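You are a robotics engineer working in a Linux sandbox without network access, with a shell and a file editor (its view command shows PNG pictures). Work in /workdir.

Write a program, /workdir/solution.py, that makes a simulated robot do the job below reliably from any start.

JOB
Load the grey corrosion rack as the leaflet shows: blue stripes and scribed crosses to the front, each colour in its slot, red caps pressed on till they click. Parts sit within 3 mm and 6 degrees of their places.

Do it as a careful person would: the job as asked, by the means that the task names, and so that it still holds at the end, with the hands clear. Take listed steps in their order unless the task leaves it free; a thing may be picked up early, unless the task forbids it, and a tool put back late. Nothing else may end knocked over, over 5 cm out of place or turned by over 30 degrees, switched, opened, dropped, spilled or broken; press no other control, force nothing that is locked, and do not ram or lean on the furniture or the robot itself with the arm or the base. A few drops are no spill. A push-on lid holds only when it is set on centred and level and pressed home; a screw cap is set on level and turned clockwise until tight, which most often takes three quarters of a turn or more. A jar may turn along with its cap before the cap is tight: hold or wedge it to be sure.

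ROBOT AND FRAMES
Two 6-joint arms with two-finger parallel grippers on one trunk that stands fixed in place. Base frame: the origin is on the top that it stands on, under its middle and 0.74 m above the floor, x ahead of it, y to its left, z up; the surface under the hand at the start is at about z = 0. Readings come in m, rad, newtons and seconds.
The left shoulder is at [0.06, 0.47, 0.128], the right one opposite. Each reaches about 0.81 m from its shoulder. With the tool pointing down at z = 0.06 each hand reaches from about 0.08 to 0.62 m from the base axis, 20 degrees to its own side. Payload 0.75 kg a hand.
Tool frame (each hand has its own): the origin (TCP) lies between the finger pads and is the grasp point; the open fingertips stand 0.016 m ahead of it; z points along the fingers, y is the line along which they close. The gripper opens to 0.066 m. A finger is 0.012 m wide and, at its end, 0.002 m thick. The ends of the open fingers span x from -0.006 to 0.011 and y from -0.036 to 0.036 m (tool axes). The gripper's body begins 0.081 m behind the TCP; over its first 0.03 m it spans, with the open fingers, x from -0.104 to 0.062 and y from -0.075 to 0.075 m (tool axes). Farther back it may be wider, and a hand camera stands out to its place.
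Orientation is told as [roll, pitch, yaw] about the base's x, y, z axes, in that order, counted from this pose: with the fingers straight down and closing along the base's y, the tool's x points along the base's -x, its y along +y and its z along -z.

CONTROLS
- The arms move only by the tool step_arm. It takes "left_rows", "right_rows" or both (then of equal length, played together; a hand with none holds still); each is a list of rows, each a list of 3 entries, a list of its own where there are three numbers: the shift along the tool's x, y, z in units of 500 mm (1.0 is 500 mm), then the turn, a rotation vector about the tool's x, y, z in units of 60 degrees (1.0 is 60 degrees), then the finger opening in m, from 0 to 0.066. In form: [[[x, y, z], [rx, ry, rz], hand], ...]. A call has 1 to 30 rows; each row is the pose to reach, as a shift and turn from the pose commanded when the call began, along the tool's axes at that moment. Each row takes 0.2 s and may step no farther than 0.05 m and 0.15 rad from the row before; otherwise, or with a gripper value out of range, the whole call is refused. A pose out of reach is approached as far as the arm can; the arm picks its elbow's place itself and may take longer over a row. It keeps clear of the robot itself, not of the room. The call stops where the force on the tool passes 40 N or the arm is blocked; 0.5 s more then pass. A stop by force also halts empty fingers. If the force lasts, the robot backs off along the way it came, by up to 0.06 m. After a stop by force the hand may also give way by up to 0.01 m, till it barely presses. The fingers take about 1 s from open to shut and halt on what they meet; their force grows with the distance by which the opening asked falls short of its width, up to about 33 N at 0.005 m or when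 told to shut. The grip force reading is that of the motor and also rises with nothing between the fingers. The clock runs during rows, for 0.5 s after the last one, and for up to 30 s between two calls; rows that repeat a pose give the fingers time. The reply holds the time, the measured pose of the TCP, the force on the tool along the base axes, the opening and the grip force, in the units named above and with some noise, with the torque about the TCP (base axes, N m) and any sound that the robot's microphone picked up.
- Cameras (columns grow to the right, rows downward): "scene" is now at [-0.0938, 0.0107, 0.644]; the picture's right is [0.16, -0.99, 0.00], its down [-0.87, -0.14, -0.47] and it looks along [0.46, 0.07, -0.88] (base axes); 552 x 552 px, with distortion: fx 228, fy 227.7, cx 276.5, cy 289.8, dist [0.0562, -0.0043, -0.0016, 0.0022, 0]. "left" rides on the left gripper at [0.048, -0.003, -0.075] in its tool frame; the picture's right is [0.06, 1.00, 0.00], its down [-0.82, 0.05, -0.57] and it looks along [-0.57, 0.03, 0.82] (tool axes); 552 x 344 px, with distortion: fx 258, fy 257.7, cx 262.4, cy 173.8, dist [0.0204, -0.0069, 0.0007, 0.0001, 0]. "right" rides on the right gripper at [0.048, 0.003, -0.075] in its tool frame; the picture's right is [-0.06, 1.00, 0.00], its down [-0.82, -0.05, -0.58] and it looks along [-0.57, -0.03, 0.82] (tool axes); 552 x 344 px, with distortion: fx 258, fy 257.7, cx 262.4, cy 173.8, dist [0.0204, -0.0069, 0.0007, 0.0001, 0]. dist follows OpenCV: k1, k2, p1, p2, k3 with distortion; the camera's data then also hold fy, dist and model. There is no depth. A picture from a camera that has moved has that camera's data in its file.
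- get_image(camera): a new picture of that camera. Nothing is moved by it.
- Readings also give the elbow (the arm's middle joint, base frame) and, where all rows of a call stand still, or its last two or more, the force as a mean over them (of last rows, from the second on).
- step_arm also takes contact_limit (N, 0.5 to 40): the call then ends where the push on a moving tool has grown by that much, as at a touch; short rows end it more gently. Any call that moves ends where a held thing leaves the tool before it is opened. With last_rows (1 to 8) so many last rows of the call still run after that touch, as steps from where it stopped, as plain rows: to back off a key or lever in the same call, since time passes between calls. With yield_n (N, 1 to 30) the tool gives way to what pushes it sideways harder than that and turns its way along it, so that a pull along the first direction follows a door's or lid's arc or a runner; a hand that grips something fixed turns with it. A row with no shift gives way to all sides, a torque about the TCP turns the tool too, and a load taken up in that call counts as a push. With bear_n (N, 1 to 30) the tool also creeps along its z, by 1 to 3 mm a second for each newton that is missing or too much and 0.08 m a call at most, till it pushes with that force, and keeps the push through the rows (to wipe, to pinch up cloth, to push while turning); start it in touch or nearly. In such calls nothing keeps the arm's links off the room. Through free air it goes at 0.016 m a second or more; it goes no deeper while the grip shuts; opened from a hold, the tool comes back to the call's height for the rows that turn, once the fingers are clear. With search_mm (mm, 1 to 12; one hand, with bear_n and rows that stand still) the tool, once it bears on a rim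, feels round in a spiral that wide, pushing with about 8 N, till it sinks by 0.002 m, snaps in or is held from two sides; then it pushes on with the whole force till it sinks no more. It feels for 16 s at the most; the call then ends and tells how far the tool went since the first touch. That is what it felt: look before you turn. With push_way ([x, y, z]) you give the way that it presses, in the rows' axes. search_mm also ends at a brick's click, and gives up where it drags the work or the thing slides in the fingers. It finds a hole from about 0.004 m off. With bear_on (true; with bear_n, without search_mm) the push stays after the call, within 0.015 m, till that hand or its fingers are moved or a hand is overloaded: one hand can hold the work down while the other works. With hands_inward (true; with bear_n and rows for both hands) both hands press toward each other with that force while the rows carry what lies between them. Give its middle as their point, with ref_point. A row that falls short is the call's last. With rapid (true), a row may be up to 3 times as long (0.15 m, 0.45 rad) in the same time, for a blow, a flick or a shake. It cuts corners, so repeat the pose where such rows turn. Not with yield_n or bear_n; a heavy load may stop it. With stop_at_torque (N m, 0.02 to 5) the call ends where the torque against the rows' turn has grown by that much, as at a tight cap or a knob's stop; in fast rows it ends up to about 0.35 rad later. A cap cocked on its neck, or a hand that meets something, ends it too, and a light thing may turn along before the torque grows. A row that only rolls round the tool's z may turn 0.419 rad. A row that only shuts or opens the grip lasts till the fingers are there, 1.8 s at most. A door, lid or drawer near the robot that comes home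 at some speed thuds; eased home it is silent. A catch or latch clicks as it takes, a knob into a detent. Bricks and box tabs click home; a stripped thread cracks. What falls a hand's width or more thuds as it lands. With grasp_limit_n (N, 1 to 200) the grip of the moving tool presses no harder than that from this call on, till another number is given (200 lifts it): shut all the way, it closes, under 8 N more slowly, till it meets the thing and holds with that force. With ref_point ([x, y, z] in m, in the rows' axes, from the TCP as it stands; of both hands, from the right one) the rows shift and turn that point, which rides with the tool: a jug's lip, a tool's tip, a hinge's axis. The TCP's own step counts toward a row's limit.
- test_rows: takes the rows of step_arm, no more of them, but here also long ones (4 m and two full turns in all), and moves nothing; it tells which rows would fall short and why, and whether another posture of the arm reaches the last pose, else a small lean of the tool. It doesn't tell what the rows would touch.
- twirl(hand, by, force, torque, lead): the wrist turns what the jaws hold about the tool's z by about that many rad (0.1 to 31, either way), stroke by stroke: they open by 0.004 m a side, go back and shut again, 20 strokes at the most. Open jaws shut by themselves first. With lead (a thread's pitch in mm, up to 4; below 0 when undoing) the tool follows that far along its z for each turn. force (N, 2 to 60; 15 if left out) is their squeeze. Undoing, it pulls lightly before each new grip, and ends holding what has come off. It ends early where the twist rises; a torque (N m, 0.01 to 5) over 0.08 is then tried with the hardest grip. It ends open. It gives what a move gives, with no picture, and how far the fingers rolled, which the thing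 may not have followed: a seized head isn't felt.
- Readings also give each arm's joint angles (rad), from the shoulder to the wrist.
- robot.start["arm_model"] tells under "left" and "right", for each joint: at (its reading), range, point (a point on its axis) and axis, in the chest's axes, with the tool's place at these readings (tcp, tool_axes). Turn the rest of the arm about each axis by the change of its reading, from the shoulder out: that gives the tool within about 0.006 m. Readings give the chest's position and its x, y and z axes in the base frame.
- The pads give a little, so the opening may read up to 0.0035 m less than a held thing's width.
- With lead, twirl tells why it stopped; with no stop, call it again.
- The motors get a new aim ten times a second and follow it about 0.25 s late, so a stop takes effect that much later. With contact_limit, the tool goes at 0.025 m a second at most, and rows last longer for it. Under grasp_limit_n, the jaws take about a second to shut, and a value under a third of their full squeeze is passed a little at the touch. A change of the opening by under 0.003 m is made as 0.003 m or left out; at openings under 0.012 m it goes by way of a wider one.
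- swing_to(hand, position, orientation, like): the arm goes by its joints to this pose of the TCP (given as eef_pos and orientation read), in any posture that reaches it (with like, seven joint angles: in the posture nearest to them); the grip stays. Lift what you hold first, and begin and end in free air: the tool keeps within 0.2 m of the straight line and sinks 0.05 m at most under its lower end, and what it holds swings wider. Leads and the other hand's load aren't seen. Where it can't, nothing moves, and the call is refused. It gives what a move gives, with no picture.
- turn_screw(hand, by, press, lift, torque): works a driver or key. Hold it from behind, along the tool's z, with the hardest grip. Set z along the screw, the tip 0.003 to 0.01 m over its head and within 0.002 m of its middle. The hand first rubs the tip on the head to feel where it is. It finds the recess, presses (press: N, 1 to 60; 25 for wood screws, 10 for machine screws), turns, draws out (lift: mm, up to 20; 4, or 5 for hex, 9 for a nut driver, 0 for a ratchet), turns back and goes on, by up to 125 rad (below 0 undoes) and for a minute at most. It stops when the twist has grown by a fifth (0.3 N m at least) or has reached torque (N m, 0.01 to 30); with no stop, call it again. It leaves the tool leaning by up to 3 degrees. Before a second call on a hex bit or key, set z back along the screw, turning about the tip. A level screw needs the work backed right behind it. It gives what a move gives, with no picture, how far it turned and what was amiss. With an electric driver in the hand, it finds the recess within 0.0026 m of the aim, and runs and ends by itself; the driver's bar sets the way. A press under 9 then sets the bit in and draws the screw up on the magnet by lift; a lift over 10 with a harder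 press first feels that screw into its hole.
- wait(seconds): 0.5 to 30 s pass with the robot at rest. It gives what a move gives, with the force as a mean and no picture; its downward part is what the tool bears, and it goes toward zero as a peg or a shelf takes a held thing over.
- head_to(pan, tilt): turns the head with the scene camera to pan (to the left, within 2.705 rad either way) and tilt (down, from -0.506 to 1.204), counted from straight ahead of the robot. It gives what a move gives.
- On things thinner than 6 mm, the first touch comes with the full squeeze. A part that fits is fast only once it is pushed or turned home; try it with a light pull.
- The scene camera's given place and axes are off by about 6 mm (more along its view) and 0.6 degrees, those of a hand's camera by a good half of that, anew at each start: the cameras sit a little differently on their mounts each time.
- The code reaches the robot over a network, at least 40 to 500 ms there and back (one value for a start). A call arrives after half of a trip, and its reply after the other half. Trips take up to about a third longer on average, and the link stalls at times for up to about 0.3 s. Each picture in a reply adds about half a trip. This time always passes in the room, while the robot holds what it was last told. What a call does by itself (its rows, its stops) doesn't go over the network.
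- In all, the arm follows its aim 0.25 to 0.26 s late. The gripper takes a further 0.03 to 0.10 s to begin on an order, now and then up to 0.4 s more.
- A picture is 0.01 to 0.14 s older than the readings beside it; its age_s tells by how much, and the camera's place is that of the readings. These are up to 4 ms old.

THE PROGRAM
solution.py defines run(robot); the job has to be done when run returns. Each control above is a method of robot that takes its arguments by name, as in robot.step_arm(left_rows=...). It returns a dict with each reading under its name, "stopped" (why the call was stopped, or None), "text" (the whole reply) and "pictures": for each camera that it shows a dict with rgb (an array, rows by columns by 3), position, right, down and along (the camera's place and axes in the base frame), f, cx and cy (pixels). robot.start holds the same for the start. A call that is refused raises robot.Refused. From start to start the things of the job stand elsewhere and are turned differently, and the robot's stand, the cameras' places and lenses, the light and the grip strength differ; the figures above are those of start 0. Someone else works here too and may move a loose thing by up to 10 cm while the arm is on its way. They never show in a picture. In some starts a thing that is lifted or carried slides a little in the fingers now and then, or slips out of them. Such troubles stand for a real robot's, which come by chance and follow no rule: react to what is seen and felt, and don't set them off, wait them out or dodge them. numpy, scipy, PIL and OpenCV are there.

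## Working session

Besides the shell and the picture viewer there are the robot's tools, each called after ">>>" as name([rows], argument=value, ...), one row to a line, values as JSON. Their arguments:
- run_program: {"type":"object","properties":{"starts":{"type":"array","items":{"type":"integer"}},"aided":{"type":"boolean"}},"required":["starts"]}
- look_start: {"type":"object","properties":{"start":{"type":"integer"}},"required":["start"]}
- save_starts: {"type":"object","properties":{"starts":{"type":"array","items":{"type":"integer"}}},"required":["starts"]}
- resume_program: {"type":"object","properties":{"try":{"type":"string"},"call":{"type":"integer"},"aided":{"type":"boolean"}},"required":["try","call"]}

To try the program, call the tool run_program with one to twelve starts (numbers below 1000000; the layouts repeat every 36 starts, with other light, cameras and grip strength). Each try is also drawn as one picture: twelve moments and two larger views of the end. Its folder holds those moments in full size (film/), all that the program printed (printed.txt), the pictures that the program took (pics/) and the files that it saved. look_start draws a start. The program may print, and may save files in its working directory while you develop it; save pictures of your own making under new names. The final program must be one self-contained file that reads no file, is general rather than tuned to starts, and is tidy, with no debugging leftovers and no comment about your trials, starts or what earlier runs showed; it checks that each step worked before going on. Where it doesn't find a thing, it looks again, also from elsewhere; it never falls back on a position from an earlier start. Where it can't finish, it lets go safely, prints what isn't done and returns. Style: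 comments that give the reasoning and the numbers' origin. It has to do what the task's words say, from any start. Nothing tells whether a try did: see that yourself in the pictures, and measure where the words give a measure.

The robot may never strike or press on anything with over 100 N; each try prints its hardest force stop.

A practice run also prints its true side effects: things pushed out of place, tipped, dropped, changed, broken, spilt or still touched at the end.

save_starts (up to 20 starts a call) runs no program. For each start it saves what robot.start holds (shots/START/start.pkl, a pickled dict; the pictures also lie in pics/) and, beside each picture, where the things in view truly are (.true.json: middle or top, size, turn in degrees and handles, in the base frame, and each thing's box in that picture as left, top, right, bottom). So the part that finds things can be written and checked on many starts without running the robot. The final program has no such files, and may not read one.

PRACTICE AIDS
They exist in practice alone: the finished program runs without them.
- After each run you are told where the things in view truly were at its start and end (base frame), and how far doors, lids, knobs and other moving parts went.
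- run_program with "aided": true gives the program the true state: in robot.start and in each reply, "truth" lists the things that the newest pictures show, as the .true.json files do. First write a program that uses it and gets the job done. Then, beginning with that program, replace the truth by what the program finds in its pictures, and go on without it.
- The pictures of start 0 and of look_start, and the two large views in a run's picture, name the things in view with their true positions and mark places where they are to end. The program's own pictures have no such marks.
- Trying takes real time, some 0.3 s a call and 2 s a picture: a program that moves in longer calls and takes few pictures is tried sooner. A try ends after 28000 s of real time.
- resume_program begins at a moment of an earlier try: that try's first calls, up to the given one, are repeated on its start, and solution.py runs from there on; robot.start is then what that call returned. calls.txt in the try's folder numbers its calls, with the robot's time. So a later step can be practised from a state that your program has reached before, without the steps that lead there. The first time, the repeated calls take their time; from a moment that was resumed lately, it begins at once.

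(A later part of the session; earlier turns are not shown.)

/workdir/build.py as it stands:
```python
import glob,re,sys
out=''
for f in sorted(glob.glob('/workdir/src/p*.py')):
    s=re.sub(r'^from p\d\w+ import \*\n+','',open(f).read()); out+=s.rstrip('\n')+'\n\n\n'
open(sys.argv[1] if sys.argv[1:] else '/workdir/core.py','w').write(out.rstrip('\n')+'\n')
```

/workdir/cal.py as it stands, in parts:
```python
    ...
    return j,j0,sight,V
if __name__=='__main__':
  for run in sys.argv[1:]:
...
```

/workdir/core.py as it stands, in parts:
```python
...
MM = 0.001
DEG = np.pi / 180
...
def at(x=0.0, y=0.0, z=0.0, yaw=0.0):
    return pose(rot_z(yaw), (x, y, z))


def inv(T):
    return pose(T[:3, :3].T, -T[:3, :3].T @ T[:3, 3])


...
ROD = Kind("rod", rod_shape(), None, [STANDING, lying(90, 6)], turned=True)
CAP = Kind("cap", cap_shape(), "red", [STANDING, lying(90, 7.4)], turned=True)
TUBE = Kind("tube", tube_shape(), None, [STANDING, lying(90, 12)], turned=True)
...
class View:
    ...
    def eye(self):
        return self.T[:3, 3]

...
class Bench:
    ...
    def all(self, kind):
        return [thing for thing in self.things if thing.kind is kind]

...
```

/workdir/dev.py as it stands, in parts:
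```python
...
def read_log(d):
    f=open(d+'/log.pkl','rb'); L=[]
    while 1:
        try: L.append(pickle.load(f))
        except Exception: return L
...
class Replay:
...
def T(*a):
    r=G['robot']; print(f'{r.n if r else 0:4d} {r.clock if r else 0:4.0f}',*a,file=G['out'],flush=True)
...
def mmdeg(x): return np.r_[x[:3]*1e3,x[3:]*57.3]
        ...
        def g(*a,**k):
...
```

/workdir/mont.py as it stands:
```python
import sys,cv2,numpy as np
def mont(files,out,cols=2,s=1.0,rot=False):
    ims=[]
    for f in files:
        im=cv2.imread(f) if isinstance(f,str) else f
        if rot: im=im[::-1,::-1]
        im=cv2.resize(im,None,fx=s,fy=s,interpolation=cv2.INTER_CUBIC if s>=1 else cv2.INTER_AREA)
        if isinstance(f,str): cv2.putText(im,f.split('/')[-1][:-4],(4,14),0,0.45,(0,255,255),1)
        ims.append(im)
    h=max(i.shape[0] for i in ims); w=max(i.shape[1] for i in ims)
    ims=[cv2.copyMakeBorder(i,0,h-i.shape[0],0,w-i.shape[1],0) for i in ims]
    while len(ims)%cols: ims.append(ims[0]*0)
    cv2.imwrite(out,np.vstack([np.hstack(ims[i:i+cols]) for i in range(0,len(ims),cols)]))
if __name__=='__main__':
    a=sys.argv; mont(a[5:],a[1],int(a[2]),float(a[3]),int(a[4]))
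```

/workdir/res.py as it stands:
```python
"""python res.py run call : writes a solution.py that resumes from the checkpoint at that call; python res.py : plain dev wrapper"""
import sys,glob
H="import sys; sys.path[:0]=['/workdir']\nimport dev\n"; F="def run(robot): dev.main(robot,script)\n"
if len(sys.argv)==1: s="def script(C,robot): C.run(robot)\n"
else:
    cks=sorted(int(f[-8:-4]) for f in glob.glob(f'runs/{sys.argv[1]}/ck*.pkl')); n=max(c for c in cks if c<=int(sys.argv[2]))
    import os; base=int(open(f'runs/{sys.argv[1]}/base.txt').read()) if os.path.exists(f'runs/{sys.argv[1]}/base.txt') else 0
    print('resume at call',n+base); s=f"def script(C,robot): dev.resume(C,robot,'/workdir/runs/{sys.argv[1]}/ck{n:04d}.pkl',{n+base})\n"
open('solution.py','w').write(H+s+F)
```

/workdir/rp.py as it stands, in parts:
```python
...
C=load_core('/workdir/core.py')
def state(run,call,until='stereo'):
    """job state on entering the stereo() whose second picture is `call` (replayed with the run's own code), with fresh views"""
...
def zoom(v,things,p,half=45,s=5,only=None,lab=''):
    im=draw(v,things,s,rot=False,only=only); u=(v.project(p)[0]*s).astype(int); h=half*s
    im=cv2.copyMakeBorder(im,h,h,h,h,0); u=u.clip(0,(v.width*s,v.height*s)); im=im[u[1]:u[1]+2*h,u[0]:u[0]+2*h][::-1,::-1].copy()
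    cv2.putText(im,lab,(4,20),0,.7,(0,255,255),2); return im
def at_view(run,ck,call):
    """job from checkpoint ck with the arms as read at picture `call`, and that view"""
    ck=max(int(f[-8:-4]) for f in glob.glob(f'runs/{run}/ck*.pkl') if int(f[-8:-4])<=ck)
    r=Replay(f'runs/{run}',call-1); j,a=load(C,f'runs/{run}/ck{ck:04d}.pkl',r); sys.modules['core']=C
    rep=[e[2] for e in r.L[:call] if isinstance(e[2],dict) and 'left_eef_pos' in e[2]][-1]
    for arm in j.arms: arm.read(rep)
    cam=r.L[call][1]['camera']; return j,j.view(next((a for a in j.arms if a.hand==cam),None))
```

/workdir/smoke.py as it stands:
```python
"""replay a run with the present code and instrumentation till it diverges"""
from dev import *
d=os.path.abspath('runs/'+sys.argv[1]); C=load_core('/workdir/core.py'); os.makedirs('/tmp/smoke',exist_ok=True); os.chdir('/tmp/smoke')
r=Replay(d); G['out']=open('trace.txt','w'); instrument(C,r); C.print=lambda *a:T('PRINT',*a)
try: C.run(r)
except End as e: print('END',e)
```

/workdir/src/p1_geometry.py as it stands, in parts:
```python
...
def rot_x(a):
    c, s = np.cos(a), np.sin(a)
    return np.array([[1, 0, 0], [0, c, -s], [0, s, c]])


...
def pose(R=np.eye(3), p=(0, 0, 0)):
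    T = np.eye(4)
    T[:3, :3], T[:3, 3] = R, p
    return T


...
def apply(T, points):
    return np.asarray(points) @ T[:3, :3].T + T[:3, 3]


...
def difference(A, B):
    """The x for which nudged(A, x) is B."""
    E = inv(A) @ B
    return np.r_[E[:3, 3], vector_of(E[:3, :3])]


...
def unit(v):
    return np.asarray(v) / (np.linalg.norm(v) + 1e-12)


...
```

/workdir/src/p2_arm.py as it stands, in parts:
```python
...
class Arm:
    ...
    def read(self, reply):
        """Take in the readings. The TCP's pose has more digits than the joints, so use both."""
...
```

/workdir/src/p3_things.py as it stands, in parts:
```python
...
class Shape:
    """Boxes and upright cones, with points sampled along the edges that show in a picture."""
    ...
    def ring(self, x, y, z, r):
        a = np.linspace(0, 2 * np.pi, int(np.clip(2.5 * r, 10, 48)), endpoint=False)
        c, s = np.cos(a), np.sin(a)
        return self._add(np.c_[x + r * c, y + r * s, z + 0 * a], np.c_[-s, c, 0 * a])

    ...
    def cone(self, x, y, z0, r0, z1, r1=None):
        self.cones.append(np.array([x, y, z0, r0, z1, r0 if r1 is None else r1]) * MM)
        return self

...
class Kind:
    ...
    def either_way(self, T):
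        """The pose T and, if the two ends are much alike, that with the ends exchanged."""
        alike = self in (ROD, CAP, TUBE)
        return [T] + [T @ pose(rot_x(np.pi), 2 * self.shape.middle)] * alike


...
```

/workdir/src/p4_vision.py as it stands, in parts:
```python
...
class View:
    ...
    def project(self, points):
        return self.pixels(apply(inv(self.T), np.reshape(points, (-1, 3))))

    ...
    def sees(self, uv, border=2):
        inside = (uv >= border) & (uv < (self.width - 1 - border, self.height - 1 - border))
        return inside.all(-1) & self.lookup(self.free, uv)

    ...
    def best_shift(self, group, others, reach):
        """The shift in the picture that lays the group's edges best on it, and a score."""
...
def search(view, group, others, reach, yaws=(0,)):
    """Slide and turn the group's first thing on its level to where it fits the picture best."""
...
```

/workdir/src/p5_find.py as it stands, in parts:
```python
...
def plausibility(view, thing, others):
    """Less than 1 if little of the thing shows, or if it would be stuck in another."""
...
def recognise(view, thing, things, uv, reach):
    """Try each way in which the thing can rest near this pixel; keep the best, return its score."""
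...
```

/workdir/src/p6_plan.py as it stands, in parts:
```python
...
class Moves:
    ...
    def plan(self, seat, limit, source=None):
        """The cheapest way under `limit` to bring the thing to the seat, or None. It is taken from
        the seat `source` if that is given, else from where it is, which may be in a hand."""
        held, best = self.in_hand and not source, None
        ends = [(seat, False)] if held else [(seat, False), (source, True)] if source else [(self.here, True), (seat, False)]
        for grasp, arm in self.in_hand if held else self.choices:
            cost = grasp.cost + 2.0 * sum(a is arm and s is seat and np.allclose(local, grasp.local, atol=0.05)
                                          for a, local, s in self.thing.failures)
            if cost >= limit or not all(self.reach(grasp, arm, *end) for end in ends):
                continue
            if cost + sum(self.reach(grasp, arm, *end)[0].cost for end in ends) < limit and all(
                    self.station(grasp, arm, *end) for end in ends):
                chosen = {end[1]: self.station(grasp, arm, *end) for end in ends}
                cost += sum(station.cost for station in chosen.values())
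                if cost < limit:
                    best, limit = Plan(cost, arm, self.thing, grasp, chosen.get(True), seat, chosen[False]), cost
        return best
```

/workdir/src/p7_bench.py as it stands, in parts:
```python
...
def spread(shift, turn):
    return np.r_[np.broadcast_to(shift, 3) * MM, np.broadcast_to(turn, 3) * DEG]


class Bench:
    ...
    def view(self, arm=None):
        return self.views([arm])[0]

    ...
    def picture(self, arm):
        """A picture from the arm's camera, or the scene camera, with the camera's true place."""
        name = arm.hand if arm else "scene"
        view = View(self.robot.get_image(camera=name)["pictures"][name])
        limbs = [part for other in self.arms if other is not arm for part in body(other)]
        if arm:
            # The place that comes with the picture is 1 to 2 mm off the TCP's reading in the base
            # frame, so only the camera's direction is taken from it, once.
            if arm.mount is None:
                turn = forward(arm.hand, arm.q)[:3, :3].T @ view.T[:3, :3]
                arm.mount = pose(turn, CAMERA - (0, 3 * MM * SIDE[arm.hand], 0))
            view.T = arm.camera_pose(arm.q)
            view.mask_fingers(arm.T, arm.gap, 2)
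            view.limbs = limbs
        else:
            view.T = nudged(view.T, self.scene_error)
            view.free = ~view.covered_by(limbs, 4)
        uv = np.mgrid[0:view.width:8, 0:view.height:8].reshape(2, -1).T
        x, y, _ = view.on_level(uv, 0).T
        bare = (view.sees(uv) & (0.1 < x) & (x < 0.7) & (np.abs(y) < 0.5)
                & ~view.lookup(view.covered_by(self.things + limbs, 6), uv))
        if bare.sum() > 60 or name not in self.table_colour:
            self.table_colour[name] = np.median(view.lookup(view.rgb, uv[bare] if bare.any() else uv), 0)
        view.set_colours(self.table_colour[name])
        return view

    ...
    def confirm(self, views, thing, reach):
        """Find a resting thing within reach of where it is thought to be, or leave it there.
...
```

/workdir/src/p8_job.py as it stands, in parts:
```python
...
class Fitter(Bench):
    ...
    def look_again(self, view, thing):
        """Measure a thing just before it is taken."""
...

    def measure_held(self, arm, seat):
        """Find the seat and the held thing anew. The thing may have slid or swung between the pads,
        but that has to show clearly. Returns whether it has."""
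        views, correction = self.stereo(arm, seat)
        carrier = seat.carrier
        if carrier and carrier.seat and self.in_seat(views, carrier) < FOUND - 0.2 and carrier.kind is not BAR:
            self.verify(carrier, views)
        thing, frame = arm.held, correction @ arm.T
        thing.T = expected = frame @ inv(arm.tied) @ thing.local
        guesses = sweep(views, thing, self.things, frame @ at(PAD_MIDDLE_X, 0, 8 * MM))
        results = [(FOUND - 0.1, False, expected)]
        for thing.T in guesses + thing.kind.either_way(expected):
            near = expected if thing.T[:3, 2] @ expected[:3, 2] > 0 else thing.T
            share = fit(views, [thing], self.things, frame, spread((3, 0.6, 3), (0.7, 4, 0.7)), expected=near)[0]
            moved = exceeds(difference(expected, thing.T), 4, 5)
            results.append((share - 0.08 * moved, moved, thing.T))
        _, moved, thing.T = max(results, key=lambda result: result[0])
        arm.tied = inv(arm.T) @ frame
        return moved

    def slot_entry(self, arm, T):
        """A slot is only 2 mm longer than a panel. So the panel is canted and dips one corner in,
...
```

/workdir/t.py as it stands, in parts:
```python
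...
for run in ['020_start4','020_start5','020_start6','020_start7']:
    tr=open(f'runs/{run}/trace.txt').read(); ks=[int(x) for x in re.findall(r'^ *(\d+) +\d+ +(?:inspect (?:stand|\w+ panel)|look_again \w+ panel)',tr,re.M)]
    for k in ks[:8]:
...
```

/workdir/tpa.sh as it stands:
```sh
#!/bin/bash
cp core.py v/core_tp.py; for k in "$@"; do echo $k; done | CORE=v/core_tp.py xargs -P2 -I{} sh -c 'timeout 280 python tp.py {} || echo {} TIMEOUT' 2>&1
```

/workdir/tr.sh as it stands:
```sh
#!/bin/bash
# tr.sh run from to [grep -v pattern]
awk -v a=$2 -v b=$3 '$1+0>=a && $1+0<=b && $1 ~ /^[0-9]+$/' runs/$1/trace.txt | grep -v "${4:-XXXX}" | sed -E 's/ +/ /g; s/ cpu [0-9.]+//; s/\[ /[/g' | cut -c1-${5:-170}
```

```bash
cd /workdir && cat > mh.py <<'E'
from rp import *
import re
np.set_printoptions(precision=1)
def calls(run,kind):
    cur=None
    for l in open(f'runs/{run}/trace.txt'):
        m=re.search(r'MOVE \w+ (.*?) \[',l)
        if m: cur=m[1]; first=True
        if 'measure_held' in l and kind in (cur or '') and first: first=False; yield int(l.split()[0])
f0=C.fit; log=[]
def fit(views,g,*a,**k):
    r=f0(views,g,*a,**k); log.append((g[0],r[0],g[0].T)); return r
C.fit=fit
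if __name__=='__main__':
  ims=[]
  for run in sys.argv[2:]:
    for c in list(calls(run,sys.argv[1]))[:4]:
        j,(arm,seat),r=state(run,c)
        for a in j.arms: a.mount=None; a.tied=np.eye(4)
        th=arm.held; T0=th.T; log.clear(); t=time.time()
        try: mv=j.measure_held(arm,seat)
        except BaseException as e: print(run,c,repr(e)); continue
        print(run[-6:],c,mv,mmdeg(C.difference(arm.T,th.T@C.inv(T0)@arm.T)),' '.join(f'{s:.2f}' for x,s,_ in log if x is th),'carrier',' '.join(f'{s:.2f}' for x,s,_ in log if x is seat.carrier and x.seat),f'{time.time()-t:.1f}s')
E
(python mh.py cap 020_start4 020_start5 020_start6 020_start7; python mh.py bar 020_start7 020_start6) > v/o1.txt 2>&1 & (python mh.py funnel 020_start4 020_start7; python mh.py panel 020_start6; python mh.py tube 020_start4;python mh.py rod 020_start5) > v/o2.txt 2>&1; wait; cat v/o1.txt v/o2.txt | sed 's/  */ /g'
```

```text
start4 119 False [-0.2 0.4 -1.4 -0.2 -2.3 0. ] 0.72 0.74 0.15 0.72 0.48 carrier 0.64 0.5s
start4 157 False [-0.2 0.4 -1.6 -0.2 -0.8 -0.1] 0.63 0.16 0.17 0.63 0.37 carrier 0.68 0.5s
start5 119 False [ 1. -0.5 2.7 0.1 -2.2 -0.1] 0.72 0.73 0.49 0.74 0.23 carrier 0.62 0.5s
start5 160 False [ 1.5 0.5 -2.2 -0. -0.9 -0. ] 0.61 0.61 0.61 0.61 0.54 carrier 0.72 0.5s
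start5 198 False [ 0.8 0.3 -1.5 -0. 0.1 -0.1] 0.55 0.52 0.52 0.59 0.36 carrier 0.69 0.4s
start5 236 False [ 0.6 0.3 -2.2 -0. 0.1 -0. ] 0.55 0.45 0.26 0.55 0.36 carrier 0.72 0.5s
start6 120 False [ 1.2 0.4 -3.8 -0.2 -1.5 0.1] 0.67 0.66 0.34 0.57 0.58 carrier 0.71 0.5s
start6 154 False [-0.5 0.4 -1. -0.1 -0.7 0.1] 0.56 0.52 0.34 0.38 0.38 carrier 0.67 0.5s
start7 115 False [ 1.2 -0.1 -0.7 -0.1 -0.2 0.1] 0.71 0.71 0.19 0.71 0.13 carrier 0.65 0.5s
start7 149 False [ 1.3 -0.2 -0.4 0.1 -2.6 -0. ] 0.66 0.66 0.66 0.66 0.61 carrier 0.60 0.4s
start7 291 False [-0.8 1. 1.8 0.2 0.1 -0.1] 0.78 0.20 0.78 carrier 0.5s
start7 333 False [ 0.2 -0.6 0.3 0.2 1.7 0.4] 0.56 0.24 0.27 0.55 carrier 0.7s
start7 369 False [ 0.3 -0.7 0.1 0.1 0.3 0.1] 0.57 0.56 0.19 0.57 carrier 0.7s
start7 414 False [ 0.9 0.2 -0.1 -0.8 0.1 -0.6] 0.52 0.54 0.25 0.53 carrier 0.6s
start6 288 False [-0.5 -0. 0.5 -0.5 -0.2 -0.1] 0.83 0.33 0.33 0.83 carrier 0.7s
start6 311 False [ 0.4 0.5 -0.1 -0.2 0.1 -0.2] 0.84 0.29 0.34 0.84 carrier 0.8s
start4 242 False [-0.9 0.6 -0.1 0.8 -0.4 -0.4] 0.63 0.39 0.32 0.62 carrier 0.76 0.6s
start4 268 False [-2.1 0.4 -1.7 0.3 -1.1 -0.1] 0.65 0.62 0.34 0.66 carrier 0.75 0.5s
start7 233 False [-0.1 0.2 -0.3 -0.2 0. 0.1] 0.57 0.35 0.30 0.57 carrier 0.81 0.6s
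start7 260 False [-1. -0.2 -3. -0.5 1.1 0.1] 0.64 0.37 0.32 0.54 carrier 0.61 0.6s
start7 874 False [-0.4 -0.4 -0.3 -0.2 -1.1 0. ] 0.58 0.31 0.28 0.59 carrier 0.51 0.7s
start6 357 False [ 0.2 -0.5 0.5 0. -0.2 0.2] 0.78 0.78 0.29 0.77 carrier 0.92 0.9s
start6 386 True [-3.1 -0.1 0.7 0.1 -0. 0.1] 0.79 0.58 0.34 0.77 carrier 0.93 0.9s
start6 418 False [ 0.3 -0.3 -0.7 -0. 0.1 -0.4] 0.82 0.82 carrier 0.94 0.8s
start6 442 False [-1.1 -0.4 0.2 -0.1 -0.2 0.1] 0.86 0.86 carrier 0.96 0.7s
start4 193 False [-0.1 0.4 0.5 0.1 -0.2 -0. ] 0.68 0.67 0.53 0.67 0.64 carrier 0.5s
start4 218 False [-0.3 0.6 2.4 0.5 0.2 -0.1] 0.65 0.46 0.37 0.65 0.70 carrier 0.6s
start5 74 True [-1. -0. 5.2 0.1 -0. -0. ] 0.76 0.76 0.42 0.43 0.42 carrier 0.5s
start5 95 False [ 2.7 -0.1 0. -0.2 -0. 0. ] 0.62 0.30 0.54 0.60 0.48 carrier 0.5s
```

```bash
cd /workdir && python pa.py <<'E'
@@ 8
        for thing.T in guesses + thing.kind.either_way(expected):
            near = expected if thing.T[:3, 2] @ expected[:3, 2] > 0 else thing.T
            share = fit(views, [thing], self.things, frame, spread((3, 0.6, 3), (0.7, 4, 0.7)), expected=near)[0]
====
        for thing.T in [expected] + guesses:
            share = fit(views, [thing], self.things, frame, spread((3, 0.6, 3), (0.7, 4, 0.7)), expected=expected)[0]
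E
./tr.sh 020_start5 104 240 'fit\|line\|fingers\|choose\|measure_held' 150 | head -40
```

```text
 106 210 sits rod 0.70 askew False [-0.2 -0.1 -0.5 0. 0.3 0. ]
 106 210 verify rod -> None
 106 210 MOVE left cap [219. -171. 10.] -> [430. 131. 104.] cost 2.3 (g1.4 pick 0.9 put 0.0) slant 30 cam low open 29 depth 12 q [-1.3 0.9 1. 0. 0.8 -
 110 222 recognise cap 1.54 [223.1 -170.7 9.9] [-0. 0. 1.]
 110 222 look_again cap -> True
 130 255 sits cap 0.86 askew False [0.5 -0. 1.5 -0.7 -0.7 -0. ]
 130 255 verify cap -> None
 130 255 PRESS
 138 267 !! step_arm None snap
 140 270 press cap -> None
 140 270 MOVE right cap [216. -97. 17.] -> [431. 61. 104.] cost 7.2 (g4.3 pick 2.4 put 0.5) slant 75 cam low open 29 depth 12 q [1.3 0.2 2. -0.3 0.7 -
 145 282 recognise cap 1.07 [205.8 -109. 17.4] [0.8 0.5 -0. ]
 145 282 look_again cap -> True
 145 282 PRINT Trying again, as the cap lies otherwise than it seemed.
 145 282 RECOVER
 145 282 MOVE right cap [206. -109. 17.] -> [431. 61. 104.] cost 7.6 (g4.7 pick 2.5 put 0.4) slant 75 cam high open 29 depth 12 q [1.1 0.4 1.6 0.1 1.3
 149 291 look_again cap -> True
 194 369 PRINT Trying again, as the cap does not go into its seat.
 194 369 RECOVER
 195 370 MOVE right cap [431. 62. 129.] -> [431. 61. 104.] cost 2.5 (g0.0 pick 0.0 put 0.5) slant 77 cam high open 29 depth 12 q 0 [0.7 0.9 1.1 1.5 1.
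 232 425 PRINT Trying again, as the cap does not go into its seat.
 232 425 RECOVER
 233 426 MOVE right cap [432. 63. 133.] -> [431. 61. 104.] cost 2.7 (g0.0 pick 0.0 put 0.7) slant 79 cam high open 29 depth 12 q 0 [0.7 0.7 1.4 1.8 0.
```

```bash
cd /workdir && sed -i "s/    for arm in j.arms: arm.read(rep)/    for arm in j.arms: arm.read(rep); vars(arm).setdefault('mount',None)/" rp.py && cat > t.py <<'E'
from rp import *
ims=[]
for ck,call in ((140,145),(145,149)):
    j,v=at_view('020_start5',ck,call); cap=[c for c in j.all(C.CAP) if not c.seat][0]; T0=cap.T
    if call==145: print('rec',C.recognise(v,cap,j.things,v.project(cap.middle)[0],.02),cap.T[:3,2])
    for T_ in cap.kind.either_way(cap.T):
        cap.T=T_; s=C.fit([v],[cap],j.things,C.at(*cap.middle),C.spread((3,3,.7),(.3,.3,5)))[0]; b=v.best_shift([cap],j.things,1)[0]
        print(call,cap.T[:3,2],round(s,2),round(b,2)); ims.append(zoom(v,j.things,cap.middle,28,5,only=[cap]))
    cap.T=T0; print(j.look_again(v,cap),cap.T[:3,2])
cv2.imwrite('v/a.png',np.hstack(ims))
E
python t.py
```

```text
rec 1.1370731863108547 [ 0.5 -0.8 -0. ]
145 [ 0.5 -0.8 -0. ] 0.68 0.8
145 [-0.5  0.8  0. ] 0.43 0.44
True [ 0.8  0.5 -0. ]
149 [ 0.8  0.5 -0. ] 0.51 0.72
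149 [-0.8 -0.5  0. ] 0.69 1.08
True [ 0.8  0.5 -0. ]
```

View /workdir/v/a.png

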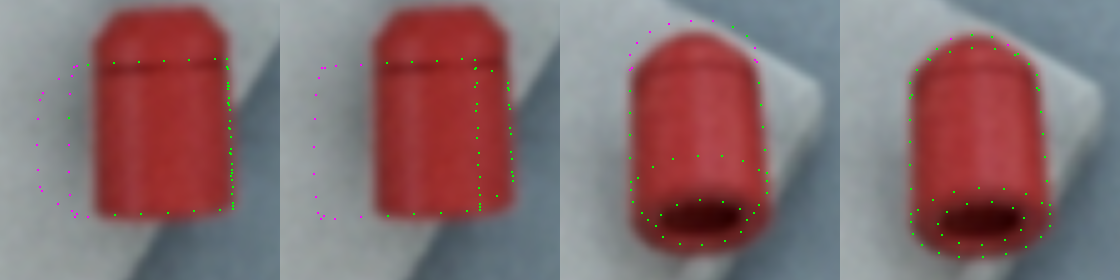

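```bash
cd /workdir && python pa.py <<'E'
@@ 5
    step, results = (10 if kind.shape.radius > 0.1 else 20) * DEG, []
====
    step, results = 10 * DEG, []
@@ 5
        best = [T for _, T in sorted(trials, key=lambda trial: -trial[0])[:4]]
        for T in best + kind.either_way(best[0])[1:] * (not upright):
====
        best = [T for k, (score, T) in enumerate(trials) if score >= max(trials[k - 1][0], trials[(k + 1) % len(trials)][0])]
        for T in best:
E
python - <<'E'
import re
f='/workdir/src/p5_find.py'; s=open(f).read()
s=s.replace("""        best = [T for k, (score, T) in enumerate(trials) if score >= max(trials[k - 1][0], trials[(k + 1) % len(trials)][0])]
        for T in best:
""","""        scores = np.array([score for score, _ in trials])
        peaks = np.flatnonzero(maximum_filter(scores, 3, mode="wrap") == scores)
        for T in [trials[k][1] for k in peaks[np.argsort(-scores[peaks])[:4]]]:
""")
open(f,'w').write(s)
E
python pa.py <<'E'
@@ 8
        if not self.confirm([view], thing, 10 * MM):
...
    def in_seat(self, views, thing):
====
        if thing.kind is CAP and not thing.seat:
            recognise(view, thing, self.things, view.project(thing.middle)[0], 10 * MM)
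        if not self.confirm([view], thing, 10 * MM):
            return False
        fit([view], [thing], self.things, at(*thing.middle), spread((3, 3, 0.7), (0.3, 0.3, 5)), (2, 1.5))
        return True

@@ 3

    def either_way(self, T):
        """The pose T and, if the two ends are much alike, that with the ends exchanged."""
        alike = self in (ROD, CAP, TUBE)
        return [T] + [T @ pose(rot_x(np.pi), 2 * self.shape.middle)] * alike
====

E
cat > capv.py <<'E'
from rp import *
import re
ims=[]
for run in sys.argv[1:]:
    tr=open(f'runs/{run}/trace.txt').read(); ks=sorted({int(x) for x in re.findall(r'^ *(\d+) +\d+ +(?:recognise cap|look_again cap)',tr,re.M)}); L=read_log(f'runs/{run}')
    cks=sorted(int(f[-8:-4]) for f in glob.glob(f'runs/{run}/ck*.pkl')); used=0
    for k in ks:
        if L[k][0]!='get_image' or L[k][1]['camera']=='scene': continue
        try: j,v=at_view(run,max(k,cks[0]),k)
        except Exception as e: print(run,k,e); continue
        for cap in [c for c in j.all(C.CAP) if not c.seat and not isinstance(c.carrier,C.Arm) and not c.astray]:
            if not v.sees(v.project(cap.middle),15)[0] or np.linalg.norm(cap.middle-v.eye)>.3: continue
            s=C.recognise(v,cap,j.things,v.project(cap.middle)[0],.015); d=np.linalg.norm(cap.middle-v.eye)
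            if abs(cap.T[2,2])<.9 or s<1.2:
                im=zoom(v,j.things,cap.middle,int(4.5/d),4,only=[cap]); im=cv2.resize(im,(150,150)); cv2.putText(im,f'{run[2]}{run[9:]} {k} {s:.1f}',(2,12),0,.45,(0,255,255),1); ims.append(im)
print(len(ims)); mont(ims[:40],'v/a.png',8,1)
E
python capv.py 020_start4 020_start5 020_start6 020_start7 017_start0 017_start1 017_start2 017_start3
```

```text
12
```

View /workdir/v/a.png

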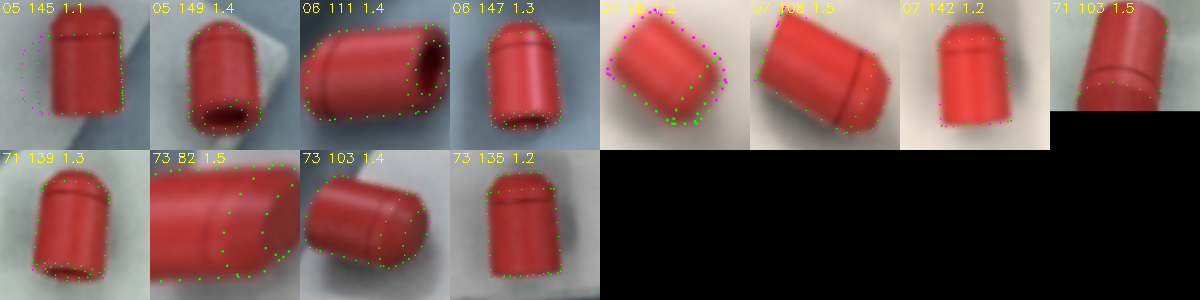

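```bash
cd /workdir && cat > t.py <<'E'
from rp import *
np.set_printoptions(precision=2)
j,v=at_view('020_start5',140,145); cap=[c for c in j.all(C.CAP) if not c.seat][0]
f0=C.fit
def fit(*a,**k):
    r=f0(*a,**k); print(cap.T[:3,2],cap.middle*1e3,cap.carrier,round(r[0],2),round(v.best_shift([cap],j.things,1)[0],2),C.plausibility(v,cap,[t for t in j.things if t is not cap])); return r
C.fit=fit; print(cap.middle,v.eye)
C.recognise(v,cap,j.things,v.project(cap.middle)[0],.015)
print(C.apply(C.inv(j.tray.T),cap.middle))
# groove height from several views
for run,k in (('017_start3',135),('020_start7',142),('020_start6',147),('017_start1',139),('020_start7',108)):
    C.fit=f0; j,v=at_view(run,k,k)
    cap=min([c for c in j.all(C.CAP) if not c.seat],key=lambda c:np.linalg.norm(c.middle-v.eye)); C.recognise(v,cap,j.things,v.project(cap.middle)[0],.015)
    e=C.apply(C.inv(cap.T),v.eye); n=C.unit(e[:2]); zs=np.arange(11,17,.1)
    g=cv2.remap(v.rgb[...,0],v.project(C.apply(cap.T,[(*(n*.0074),z/1e3) for z in zs])).astype(np.float32)[None],None,1)[0]; print(run,zs[np.argmin(g)])
E
python t.py
```

```text
[ 0.21 -0.1   0.02] [ 0.21 -0.1   0.17]
[0. 0. 1.] [ 212.16 -106.58   19.99] tray 0.44 0.57 1
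[-0.85 -0.53  0.  ] [ 215.37 -104.88   17.39] tray 0.6 0.75 1
[ 0.53 -0.85 -0.  ] [ 219.27 -105.76   17.41] tray 0.68 0.8 1
[-0.54  0.84 -0.  ] [ 216.11 -100.76   17.4 ] tray 0.47 0.5 1
[ 0.85  0.53 -0.  ] [ 215.49 -104.86   17.4 ] tray 0.68 0.74 1
[-0.08  0.09  0.02]
017_start3 14.399999999999988
020_start7 14.199999999999989
020_start6 14.099999999999989
017_start1 14.399999999999988
020_start7 11.0
```

```bash
cd /workdir && python pa.py <<'E'
@@ 3
            n = round((z1 - z0) / (3 * MM))
====
            n = round((z1 - z0) / (min(self.step, 3) * MM))
@@ 3
    shape = Shape().cone(0, 0, 0, 7.4, 16.5).cone(0, 0, 16.5, 7.4, 20, 4.8)
    return shape.ring(0, 0, 0, 7.4).ring(0, 0, 0, 4.6).ring(0, 0, 16.5, 7.4).ring(0, 0, 20, 4.8)
====
    """A groove runs round it below the dome."""
    shape = Shape(1).cone(0, 0, 0, 7.4, 16.5).cone(0, 0, 16.5, 7.4, 20, 4.8)
    return shape.ring(0, 0, 0, 7.4).ring(0, 0, 0, 4.6).ring(0, 0, 14.3, 7.4).ring(0, 0, 20, 4.8)
E
python t.py | head -7; python capv.py 020_start4 020_start5 020_start6 020_start7 017_start0 017_start1 017_start2 017_start3;  python mh.py cap 020_start4 020_start5 020_start6 020_start7 | sed 's/  */ /g'
```

```text
[ 0.21 -0.1   0.02] [ 0.21 -0.1   0.17]
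[0. 0. 1.] [ 212.06 -106.7    19.99] tray 0.46 0.57 1
[-0.85 -0.53  0.  ] [ 215.38 -104.93   17.36] tray 0.89 1.1 1
[ 0.84  0.54 -0.  ] [ 215.52 -104.84   17.39] tray 0.66 0.9 1
[ 0.54 -0.84 -0.  ] [ 219.25 -105.73   17.4 ] tray 0.71 0.77 1
[-0.53  0.85 -0.  ] [ 216.2  -100.91   17.39] tray 0.67 0.58 1
[-0.09  0.09  0.02]
12
start4 119 False [-1.5 0.5 -0.4 -0.2 0.9 0. ] 0.66 0.65 0.64 0.51 carrier 0.64 0.5s
start4 157 False [-0.1 0.4 -1.7 -0.2 -0.9 -0.1] 0.46 0.46 0.46 0.50 carrier 0.68 0.5s
start5 119 False [ 1. -0.5 2.7 0.2 -2. -0.1] 0.82 0.81 0.81 0.81 carrier 0.62 0.5s
start5 160 False [ 1.1 0.5 -2.1 -0. 0.1 -0.1] 0.55 0.55 0.54 0.32 carrier 0.72 0.5s
start5 198 False [ 0.5 0.4 -1.5 -0.1 0.8 -0. ] 0.56 0.56 0.54 0.32 carrier 0.69 0.6s
start5 236 False [ 0.5 0.4 -2.1 -0. 1.1 -0. ] 0.57 0.56 0.46 0.41 carrier 0.72 0.5s
start6 120 False [ 1.5 0.4 -3. -0.3 -1.1 0.1] 0.70 0.70 0.70 0.38 carrier 0.71 0.5s
start6 154 False [-0.5 0.4 -1. -0.1 -0.6 0.1] 0.43 0.59 0.49 0.43 carrier 0.67 0.4s
start7 115 False [ 1.8 -0. -0.9 -0. -1.5 0.1] 0.71 0.71 0.71 0.23 carrier 0.65 0.4s
start7 149 False [ 1.3 -0.2 -0.5 0.1 -2.6 -0. ] 0.69 0.69 0.71 0.71 carrier 0.60 0.4s
```

```bash
cd /workdir && sed -i 's/cost = grasp.cost + 2.0 \* sum(a is arm/cost = grasp.cost + 4.0 * sum(a is arm/' src/p6*.py && python build.py && python res.py && (python smoke.py 020_start6; tail -3 /tmp/smoke/trace.txt | cut -c1-150) & cd /workdir; sleep 2; ./tpa.sh 0 | tail -3 | cut -c1-250; wait; cat > t.py <<'E'
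from mh import *
for c in list(calls('020_start6','panel')):
    j,(arm,seat),r=state('020_start6',c)
    for a in j.arms: a.mount=None; a.tied=np.eye(4)
    e=min(seat.entries,key=lambda e:np.linalg.norm(C.difference(seat.pose(e.local),arm.held.T)[3:])); T_=seat.pose(e.local)@C.at(z=e.depth)
    P=j.slot_entry(arm,T_); print(c,e.depth,[(C.apply(C.inv(T_)@p@arm.held.local,[(0,.025,0),(0,-.025,0)])[:,1:]*1e3).round(1).tolist() for p in P])
E
python t.py
```

```text
END 9 wanted swing_to None
   7   12       recognise rack 0.22 [-105.8 -447.6   -0. ] [-0. -0.  1.]
   7   12       recognise leaflet 1.01 [548.1  38.8   7. ] [0.5 0.  0.9]
   7   12    find_rack -> None cpu 1.2
0 rR2 rR1 cR4 cR3 tL2 tR0 fL1 fR1 bL3 bL1 pL2 pL1 pL1 pL2 pL0 pL0 pL1 pL1 cpu 32
357 0.005200000000000001 [[[22.0, 5.5], [-27.7, 10.7]], [[22.0, -3.0], [-27.7, 2.2]], [[27.5, -5.5], [-22.2, -0.3]]]
386 0.009000000000000001 [[[22.0, 5.5], [-27.7, 10.7]], [[22.0, -3.0], [-27.7, 2.2]], [[27.5, -5.5], [-22.2, -0.3]]]
418 0.009000000000000001 [[[27.7, 10.7], [-22.0, 5.5]], [[27.7, 2.2], [-22.0, -3.0]], [[22.2, -0.3], [-27.5, -5.5]]]
442 0.005200000000000001 [[[27.7, 10.7], [-22.0, 5.5]], [[27.7, 2.2], [-22.0, -3.0]], [[22.2, -0.3], [-27.5, -5.5]]]
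463 0.015 [[[22.0, 5.5], [-27.7, 10.7]], [[22.0, -3.0], [-27.7, 2.2]], [[27.5, -5.5], [-22.2, -0.3]]]
505 0.015 [[[22.0, 5.5], [-27.7, 10.7]], [[22.0, -3.0], [-27.7, 2.2]], [[27.5, -5.5], [-22.2, -0.3]]]
528 0.015 [[[22.0, 5.5], [-27.7, 10.7]], [[22.0, -3.0], [-27.7, 2.2]], [[27.5, -5.5], [-22.2, -0.3]]]
554 0.009000000000000001 [[[27.7, 10.7], [-22.0, 5.5]], [[27.7, 2.2], [-22.0, -3.0]], [[22.2, -0.3], [-27.5, -5.5]]]
```

>>> run_program(starts=[5,7,8,9])

```text
start 5: the program ran to its end; ended at 2065 s after 1217 calls; force stops 0; side effects: none; picture: runs/023_start5/film.png
truly, at the start (base frame, m): slotted bar middle [0.428, 0.42, 0.011], turned -91.0 degrees; slotted bar middle [0.535, 0.496, 0.011], turned 66.0 degrees; scribed panel middle [0.356, 0.496, 0.051], turned -102.0 degrees; scribed panel middle [0.293, 0.509, 0.051], turned -102.0 degrees; scribed panel middle [0.331, 0.378, 0.051], turned -102.0 degrees; scribed panel middle [0.269, 0.391, 0.051], turned -102.0 degrees; scribed panel middle [0.319, 0.32, 0.051], turned -102.0 degrees; scribed panel middle [0.257, 0.333, 0.051], turned -102.0 degrees; scribed panel middle [0.343, 0.437, 0.051], turned -102.0 degrees; scribed panel middle [0.281, 0.45, 0.051], turned -102.0 degrees; rod sample middle [0.219, -0.224, 0.057], turned -95.0 degrees; measuring tube middle [0.385, -0.166, 0.06], turned -95.0 degrees; fog funnel middle [0.311, -0.405, 0.036], turned 118.0 degrees; rod sample middle [0.214, -0.274, 0.057], turned -95.0 degrees; measuring tube middle [0.376, -0.262, 0.06], turned -95.0 degrees; fog funnel middle [0.554, -0.24, 0.036], turned -39.0 degrees
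truly, at the end (base frame, m): slotted bar middle [0.288, 0.095, 0.034], turned -90.0 degrees; slotted bar middle [0.355, 0.094, 0.034], turned -90.0 degrees; scribed panel middle [0.297, 0.185, 0.064], turned -90.0 degrees; scribed panel middle [0.297, 0.125, 0.064], turned -90.0 degrees; scribed panel middle [0.364, 0.185, 0.064], turned -90.0 degrees; scribed panel middle [0.298, 0.005, 0.064], turned -90.0 degrees; scribed panel middle [0.339, 0.316, 0.051], turned -97.0 degrees; scribed panel middle [0.364, 0.124, 0.064], turned -90.0 degrees; scribed panel middle [0.364, 0.064, 0.064], turned -90.0 degrees; scribed panel middle [0.364, 0.005, 0.064], turned -90.0 degrees; rod sample middle [0.43, 0.13, 0.07], turned 1.0 degrees; measuring tube middle [0.43, 0.207, 0.073], turned -44.0 degrees; fog funnel middle [0.262, -0.185, 0.026], turned 117.0 degrees; rod sample middle [0.43, 0.06, 0.07], turned -121.0 degrees; measuring tube middle [0.43, -0.017, 0.073], turned -90.0 degrees; fog funnel middle [0.43, -0.017, 0.121], turned 68.0 degrees
Trying again, as the funnel is not in its seat. x1; Trying again, as the funnel lies otherwise than it seemed. x1; Trying again, as the tube is not in its seat. x1; Trying again, as the funnel has slid in the fingers. x2; Trying again, as the funnel does not go into its seat. x2; Trying again, as the left arm was stopped: stopped in row 7 (left hand x1; Trying again, as no hand can bring a panel to its seat. x5; Trying again, as the red panel is not where it was. x1; Trying again, as the black panel lies otherwise than it seemed. x2; Not done: tubes, funnels, panels of the front row. x1

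start 7: the program ran to its end; ended at 2266 s after 1322 calls; force stops 0; side effects: none; picture: runs/023_start7/film.png
truly, at the start (base frame, m): slotted bar middle [0.424, 0.267, 0.011], turned -85.0 degrees; slotted bar middle [0.687, 0.153, 0.011], turned 116.0 degrees; scribed panel middle [0.24, 0.333, 0.051], turned -61.0 degrees; scribed panel middle [0.184, 0.302, 0.051], turned -61.0 degrees; scribed panel middle [0.298, 0.228, 0.051], turned -61.0 degrees; scribed panel middle [0.242, 0.197, 0.051], turned -61.0 degrees; scribed panel middle [0.327, 0.176, 0.051], turned -61.0 degrees; scribed panel middle [0.271, 0.145, 0.051], turned -61.0 degrees; scribed panel middle [0.269, 0.281, 0.051], turned -61.0 degrees; scribed panel middle [0.213, 0.25, 0.051], turned -61.0 degrees; rod sample middle [0.314, -0.457, 0.057], turned -87.0 degrees; measuring tube middle [0.471, -0.377, 0.06], turned -87.0 degrees; fog funnel middle [0.124, -0.271, 0.036], turned 104.0 degrees; rod sample middle [0.317, -0.507, 0.057], turned -87.0 degrees; measuring tube middle [0.475, -0.473, 0.06], turned -87.0 degrees; fog funnel middle [0.407, -0.391, 0.046], turned -54.0 degrees
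truly, at the end (base frame, m): slotted bar middle [0.354, -0.105, 0.034], turned -90.0 degrees; slotted bar middle [0.289, -0.105, 0.034], turned -90.0 degrees; scribed panel middle [0.298, -0.015, 0.064], turned -90.0 degrees; scribed panel middle [0.363, -0.196, 0.064], turned -90.0 degrees; scribed panel middle [0.298, -0.135, 0.064], turned -90.0 degrees; scribed panel middle [0.362, -0.075, 0.064], turned -91.0 degrees; scribed panel middle [0.363, -0.016, 0.064], turned -90.0 degrees; scribed panel middle [0.298, -0.194, 0.064], turned -90.0 degrees; scribed panel middle [0.365, -0.127, 0.07], turned -82.0 degrees; scribed panel middle [0.298, -0.074, 0.064], turned -90.0 degrees; rod sample middle [0.43, -0.14, 0.07], turned -45.0 degrees; measuring tube middle [0.43, -0.217, 0.073], turned -75.0 degrees; fog funnel middle [0.43, -0.217, 0.121], turned 59.0 degrees; rod sample middle [0.43, -0.07, 0.07], turned -1.0 degrees; measuring tube middle [0.43, 0.007, 0.073], turned -31.0 degrees; fog funnel middle [0.43, 0.007, 0.12], turned -7.0 degrees
Trying again, as the tube lies otherwise than it seemed. x1; Trying again, as the bar is not where it was. x3; Trying again, as the black panel is not home in its seat. x1; Trying again, as the fingers closed to 0 mm on the black panel. x3; Trying again, as the black panel does not go into its seat. x1; Trying again, as the green panel has slid in the fingers. x2; Trying again, as the black panel is not where it was. x1; Trying again, as the red panel is not home in its seat. x1; Not done: panels of the rear row. x1

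start 8: the program ran to its end; ended at 873 s after 524 calls; force stops 0; side effects: none; picture: runs/023_start8/film.png
truly, at the start (base frame, m): slotted bar middle [0.41, 0.428, 0.011], turned -93.0 degrees; slotted bar middle [0.517, 0.342, 0.011], turned -94.0 degrees; scribed panel middle [0.341, 0.482, 0.051], turned -88.0 degrees; scribed panel middle [0.277, 0.48, 0.051], turned -88.0 degrees; scribed panel middle [0.346, 0.362, 0.051], turned -88.0 degrees; scribed panel middle [0.282, 0.36, 0.051], turned -88.0 degrees; scribed panel middle [0.348, 0.302, 0.051], turned -88.0 degrees; scribed panel middle [0.284, 0.3, 0.051], turned -88.0 degrees; scribed panel middle [0.343, 0.422, 0.051], turned -88.0 degrees; scribed panel middle [0.279, 0.42, 0.051], turned -88.0 degrees; rod sample middle [0.307, -0.27, 0.057], turned -92.0 degrees; measuring tube middle [0.47, -0.203, 0.06], turned -92.0 degrees; fog funnel middle [0.157, -0.316, 0.036], turned -169.0 degrees; measuring tube middle [0.466, -0.299, 0.06], turned -92.0 degrees; fog funnel middle [0.371, -0.343, 0.046], turned 0.0 degrees; masking cap middle [0.28, -0.094, 0.008], turned 106.0 degrees
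truly, at the end (base frame, m): slotted bar middle [0.41, 0.428, 0.011], turned -93.0 degrees; slotted bar middle [0.354, 0.095, 0.034], turned -90.0 degrees; scribed panel middle [0.34, 0.482, 0.051], turned -88.0 degrees; scribed panel middle [0.277, 0.48, 0.051], turned -88.0 degrees; scribed panel middle [0.345, 0.362, 0.051], turned -88.0 degrees; scribed panel middle [0.281, 0.36, 0.051], turned -88.0 degrees; scribed panel middle [0.364, 0.184, 0.064], turned -90.0 degrees; scribed panel middle [0.364, 0.125, 0.064], turned -90.0 degrees; scribed panel middle [0.364, 0.064, 0.064], turned -90.0 degrees; scribed panel middle [0.364, 0.004, 0.064], turned -90.0 degrees; rod sample middle [0.43, 0.13, 0.07], turned 15.0 degrees; measuring tube middle [0.43, 0.207, 0.073], turned -61.0 degrees; fog funnel middle [0.43, -0.017, 0.12], turned -105.0 degrees; rod sample middle [0.43, 0.06, 0.07], turned 106.0 degrees; measuring tube middle [0.43, -0.017, 0.073], turned -75.0 degrees; fog funnel middle [0.43, 0.207, 0.121], turned 138.0 degrees
Trying again, as the rod lies otherwise than it seemed. x1; Trying again, as no hand can bring a bar to its seat. x5; Not done: bars, panels of the front row. x1

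start 9: the program ran to its end; ended at 879 s after 526 calls; force stops 0; side effects: none; picture: runs/023_start9/film.png
truly, at the start (base frame, m): slotted bar middle [0.183, 0.256, 0.011], turned 70.0 degrees; slotted bar middle [0.467, 0.271, 0.011], turned 85.0 degrees; scribed panel middle [0.399, 0.352, 0.051], turned -98.0 degrees; scribed panel middle [0.335, 0.361, 0.051], turned -98.0 degrees; scribed panel middle [0.382, 0.233, 0.051], turned -98.0 degrees; scribed panel middle [0.319, 0.242, 0.051], turned -98.0 degrees; scribed panel middle [0.374, 0.174, 0.051], turned -98.0 degrees; scribed panel middle [0.311, 0.182, 0.051], turned -98.0 degrees; scribed panel middle [0.391, 0.293, 0.051], turned -98.0 degrees; scribed panel middle [0.327, 0.301, 0.051], turned -98.0 degrees; rod sample middle [0.242, -0.515, 0.057], turned -65.0 degrees; measuring tube middle [0.356, -0.381, 0.06], turned -65.0 degrees; fog funnel middle [0.159, -0.093, 0.036], turned -74.0 degrees; rod sample middle [0.263, -0.56, 0.057], turned -65.0 degrees; measuring tube middle [0.397, -0.468, 0.06], turned -65.0 degrees; fog funnel middle [0.537, -0.323, 0.036], turned 82.0 degrees
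truly, at the end (base frame, m): slotted bar middle [0.355, -0.105, 0.034], turned -90.0 degrees; slotted bar middle [0.467, 0.271, 0.011], turned 85.0 degrees; scribed panel middle [0.364, -0.135, 0.064], turned -90.0 degrees; scribed panel middle [0.364, -0.195, 0.064], turned -90.0 degrees; scribed panel middle [0.382, 0.233, 0.051], turned -98.0 degrees; scribed panel middle [0.318, 0.242, 0.051], turned -98.0 degrees; scribed panel middle [0.364, -0.015, 0.064], turned -90.0 degrees; scribed panel middle [0.364, -0.075, 0.064], turned -90.0 degrees; scribed panel middle [0.39, 0.293, 0.051], turned -98.0 degrees; scribed panel middle [0.327, 0.302, 0.051], turned -98.0 degrees; rod sample middle [0.43, -0.14, 0.07], turned 0.0 degrees; measuring tube middle [0.43, -0.217, 0.073], turned -46.0 degrees; fog funnel middle [0.43, -0.217, 0.121], turned -119.0 degrees; rod sample middle [0.43, -0.07, 0.07], turned 31.0 degrees; measuring tube middle [0.43, 0.007, 0.073], turned 0.0 degrees; fog funnel middle [0.43, 0.007, 0.121], turned 112.0 degrees
Trying again, as no hand can bring a bar to its seat. x5; Not done: bars, panels of the front row. x1
```

```bash
cd /workdir; for r in 023_start8 023_start9; do n=$(grep "no hand can bring a bar" runs/$r/trace.txt | head -1 | awk '{print $1}'); ./tr.sh $r $((n-40)) $((n+1)) 'fit\|line\|fingers' 170 | head -14; done; cat lay.py | head -30
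```

```text
 352 583 measure_held -> False
 358 589 sits funnel 0.75 askew False [-0.2 -0.3 0.6 0.1 -0.5 -0. ]
 358 589 verify funnel -> None
 361 596 inspect bar -> True
 364 599 inspect bar -> True
 364 599 choose 
 364 599 MOVE left bar [514. 340. 0.] -> [351. 94. 23.] cost 2.6 (g0.4 pick 0.3 put 1.9) slant 0 cam high open 49 depth 29 q [-0.3 0.5 1.5 -0. 1.1 1.4] [-0.9 0.5 1.4 -0. 
 369 610 look_again bar -> True
 377 623 measure_held -> False
 383 632 measure_held -> False
 389 638 sits bar 0.89 askew False [0.1 0.6 0.2 -0.1 -0.3 0. ]
 389 638 verify bar -> None
 389 638 choose no hand can bring a bar to its seat
 389 638 PRINT Trying again, as no hand can bring a bar to its seat.
 366 595 measure_held -> False
 372 602 sits bar 0.93 askew False [0.1 -0.1 0.1 0. -0.4 0.1]
 372 602 verify bar -> None
 372 602 choose 
 372 602 MOVE right bar [292. -106. 23.] -> [358. -106. 23.] cost 2.0 (g0.4 pick 0.4 put 1.2) slant 0 cam high open 49 depth 29 q [1. 0.4 1.7 0. 1.1 -0.6] [0.9 0.5 1.5 0.
 378 620 look_again bar -> True
 387 631 measure_held -> False
 394 641 measure_held -> False
 400 648 sits bar 0.93 askew False [0.1 0.5 0.2 -0.1 -0.5 -0. ]
 400 648 verify bar -> None
 400 648 choose no hand can bring a bar to its seat
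 400 648 PRINT Trying again, as no hand can bring a bar to its seat.
 400 648 RECOVER
 400 648 choose no hand can bring a bar to its seat
"""top views of truth layouts"""
from dev import *
from mont import mont
C=load_core('core.py'); ims=[]
col={'rack':(110,110,110),'tray':(170,220,230),'stand':(60,100,150),'bar':(255,200,150),'cap':(0,0,255),'funnel':(0,140,255),'leaflet':(235,235,235),'rod':(0,0,0),'tube':(200,0,200),'panel':(0,160,0)}
for k in sys.argv[1:]:
    j=load(C,f'v/lay/{k}.pkl',None); im=np.full((330,620,3),255,np.uint8); px=lambda P:np.c_[310-P[:,1]*450,325-P[:,0]*450].astype(np.int32)
    for t in sorted(j.things,key=lambda t:-t.shape.radius):
        for h in t.shape.hulls: cv2.fillConvexPoly(im,cv2.convexHull(px(C.apply(t.T,h))),col[t.kind.name])
    for h in C.SIDE:
        c=tuple(px(C.shoulder(h)[None])[0].tolist()); cv2.circle(im,c,49,0,1); cv2.circle(im,c,int(.58*450),(180,180,180),1)
    cv2.putText(im,k,(290,320),0,.8,0,2); cv2.rectangle(im,(0,0),(619,329),0); ims.append(im)
    print(k,*[f'{t.kind.name[0]}{(t.middle*1e3).round().astype(int).tolist()}{"" if t.T[2,2]>.9 else "lying"+str(t.T[:3,2].round(1).tolist())}' for t in j.things if t.kind in (C.CAP,C.FUNNEL,C.BAR)])
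mont(ims,'v/a.png',2,1)
```

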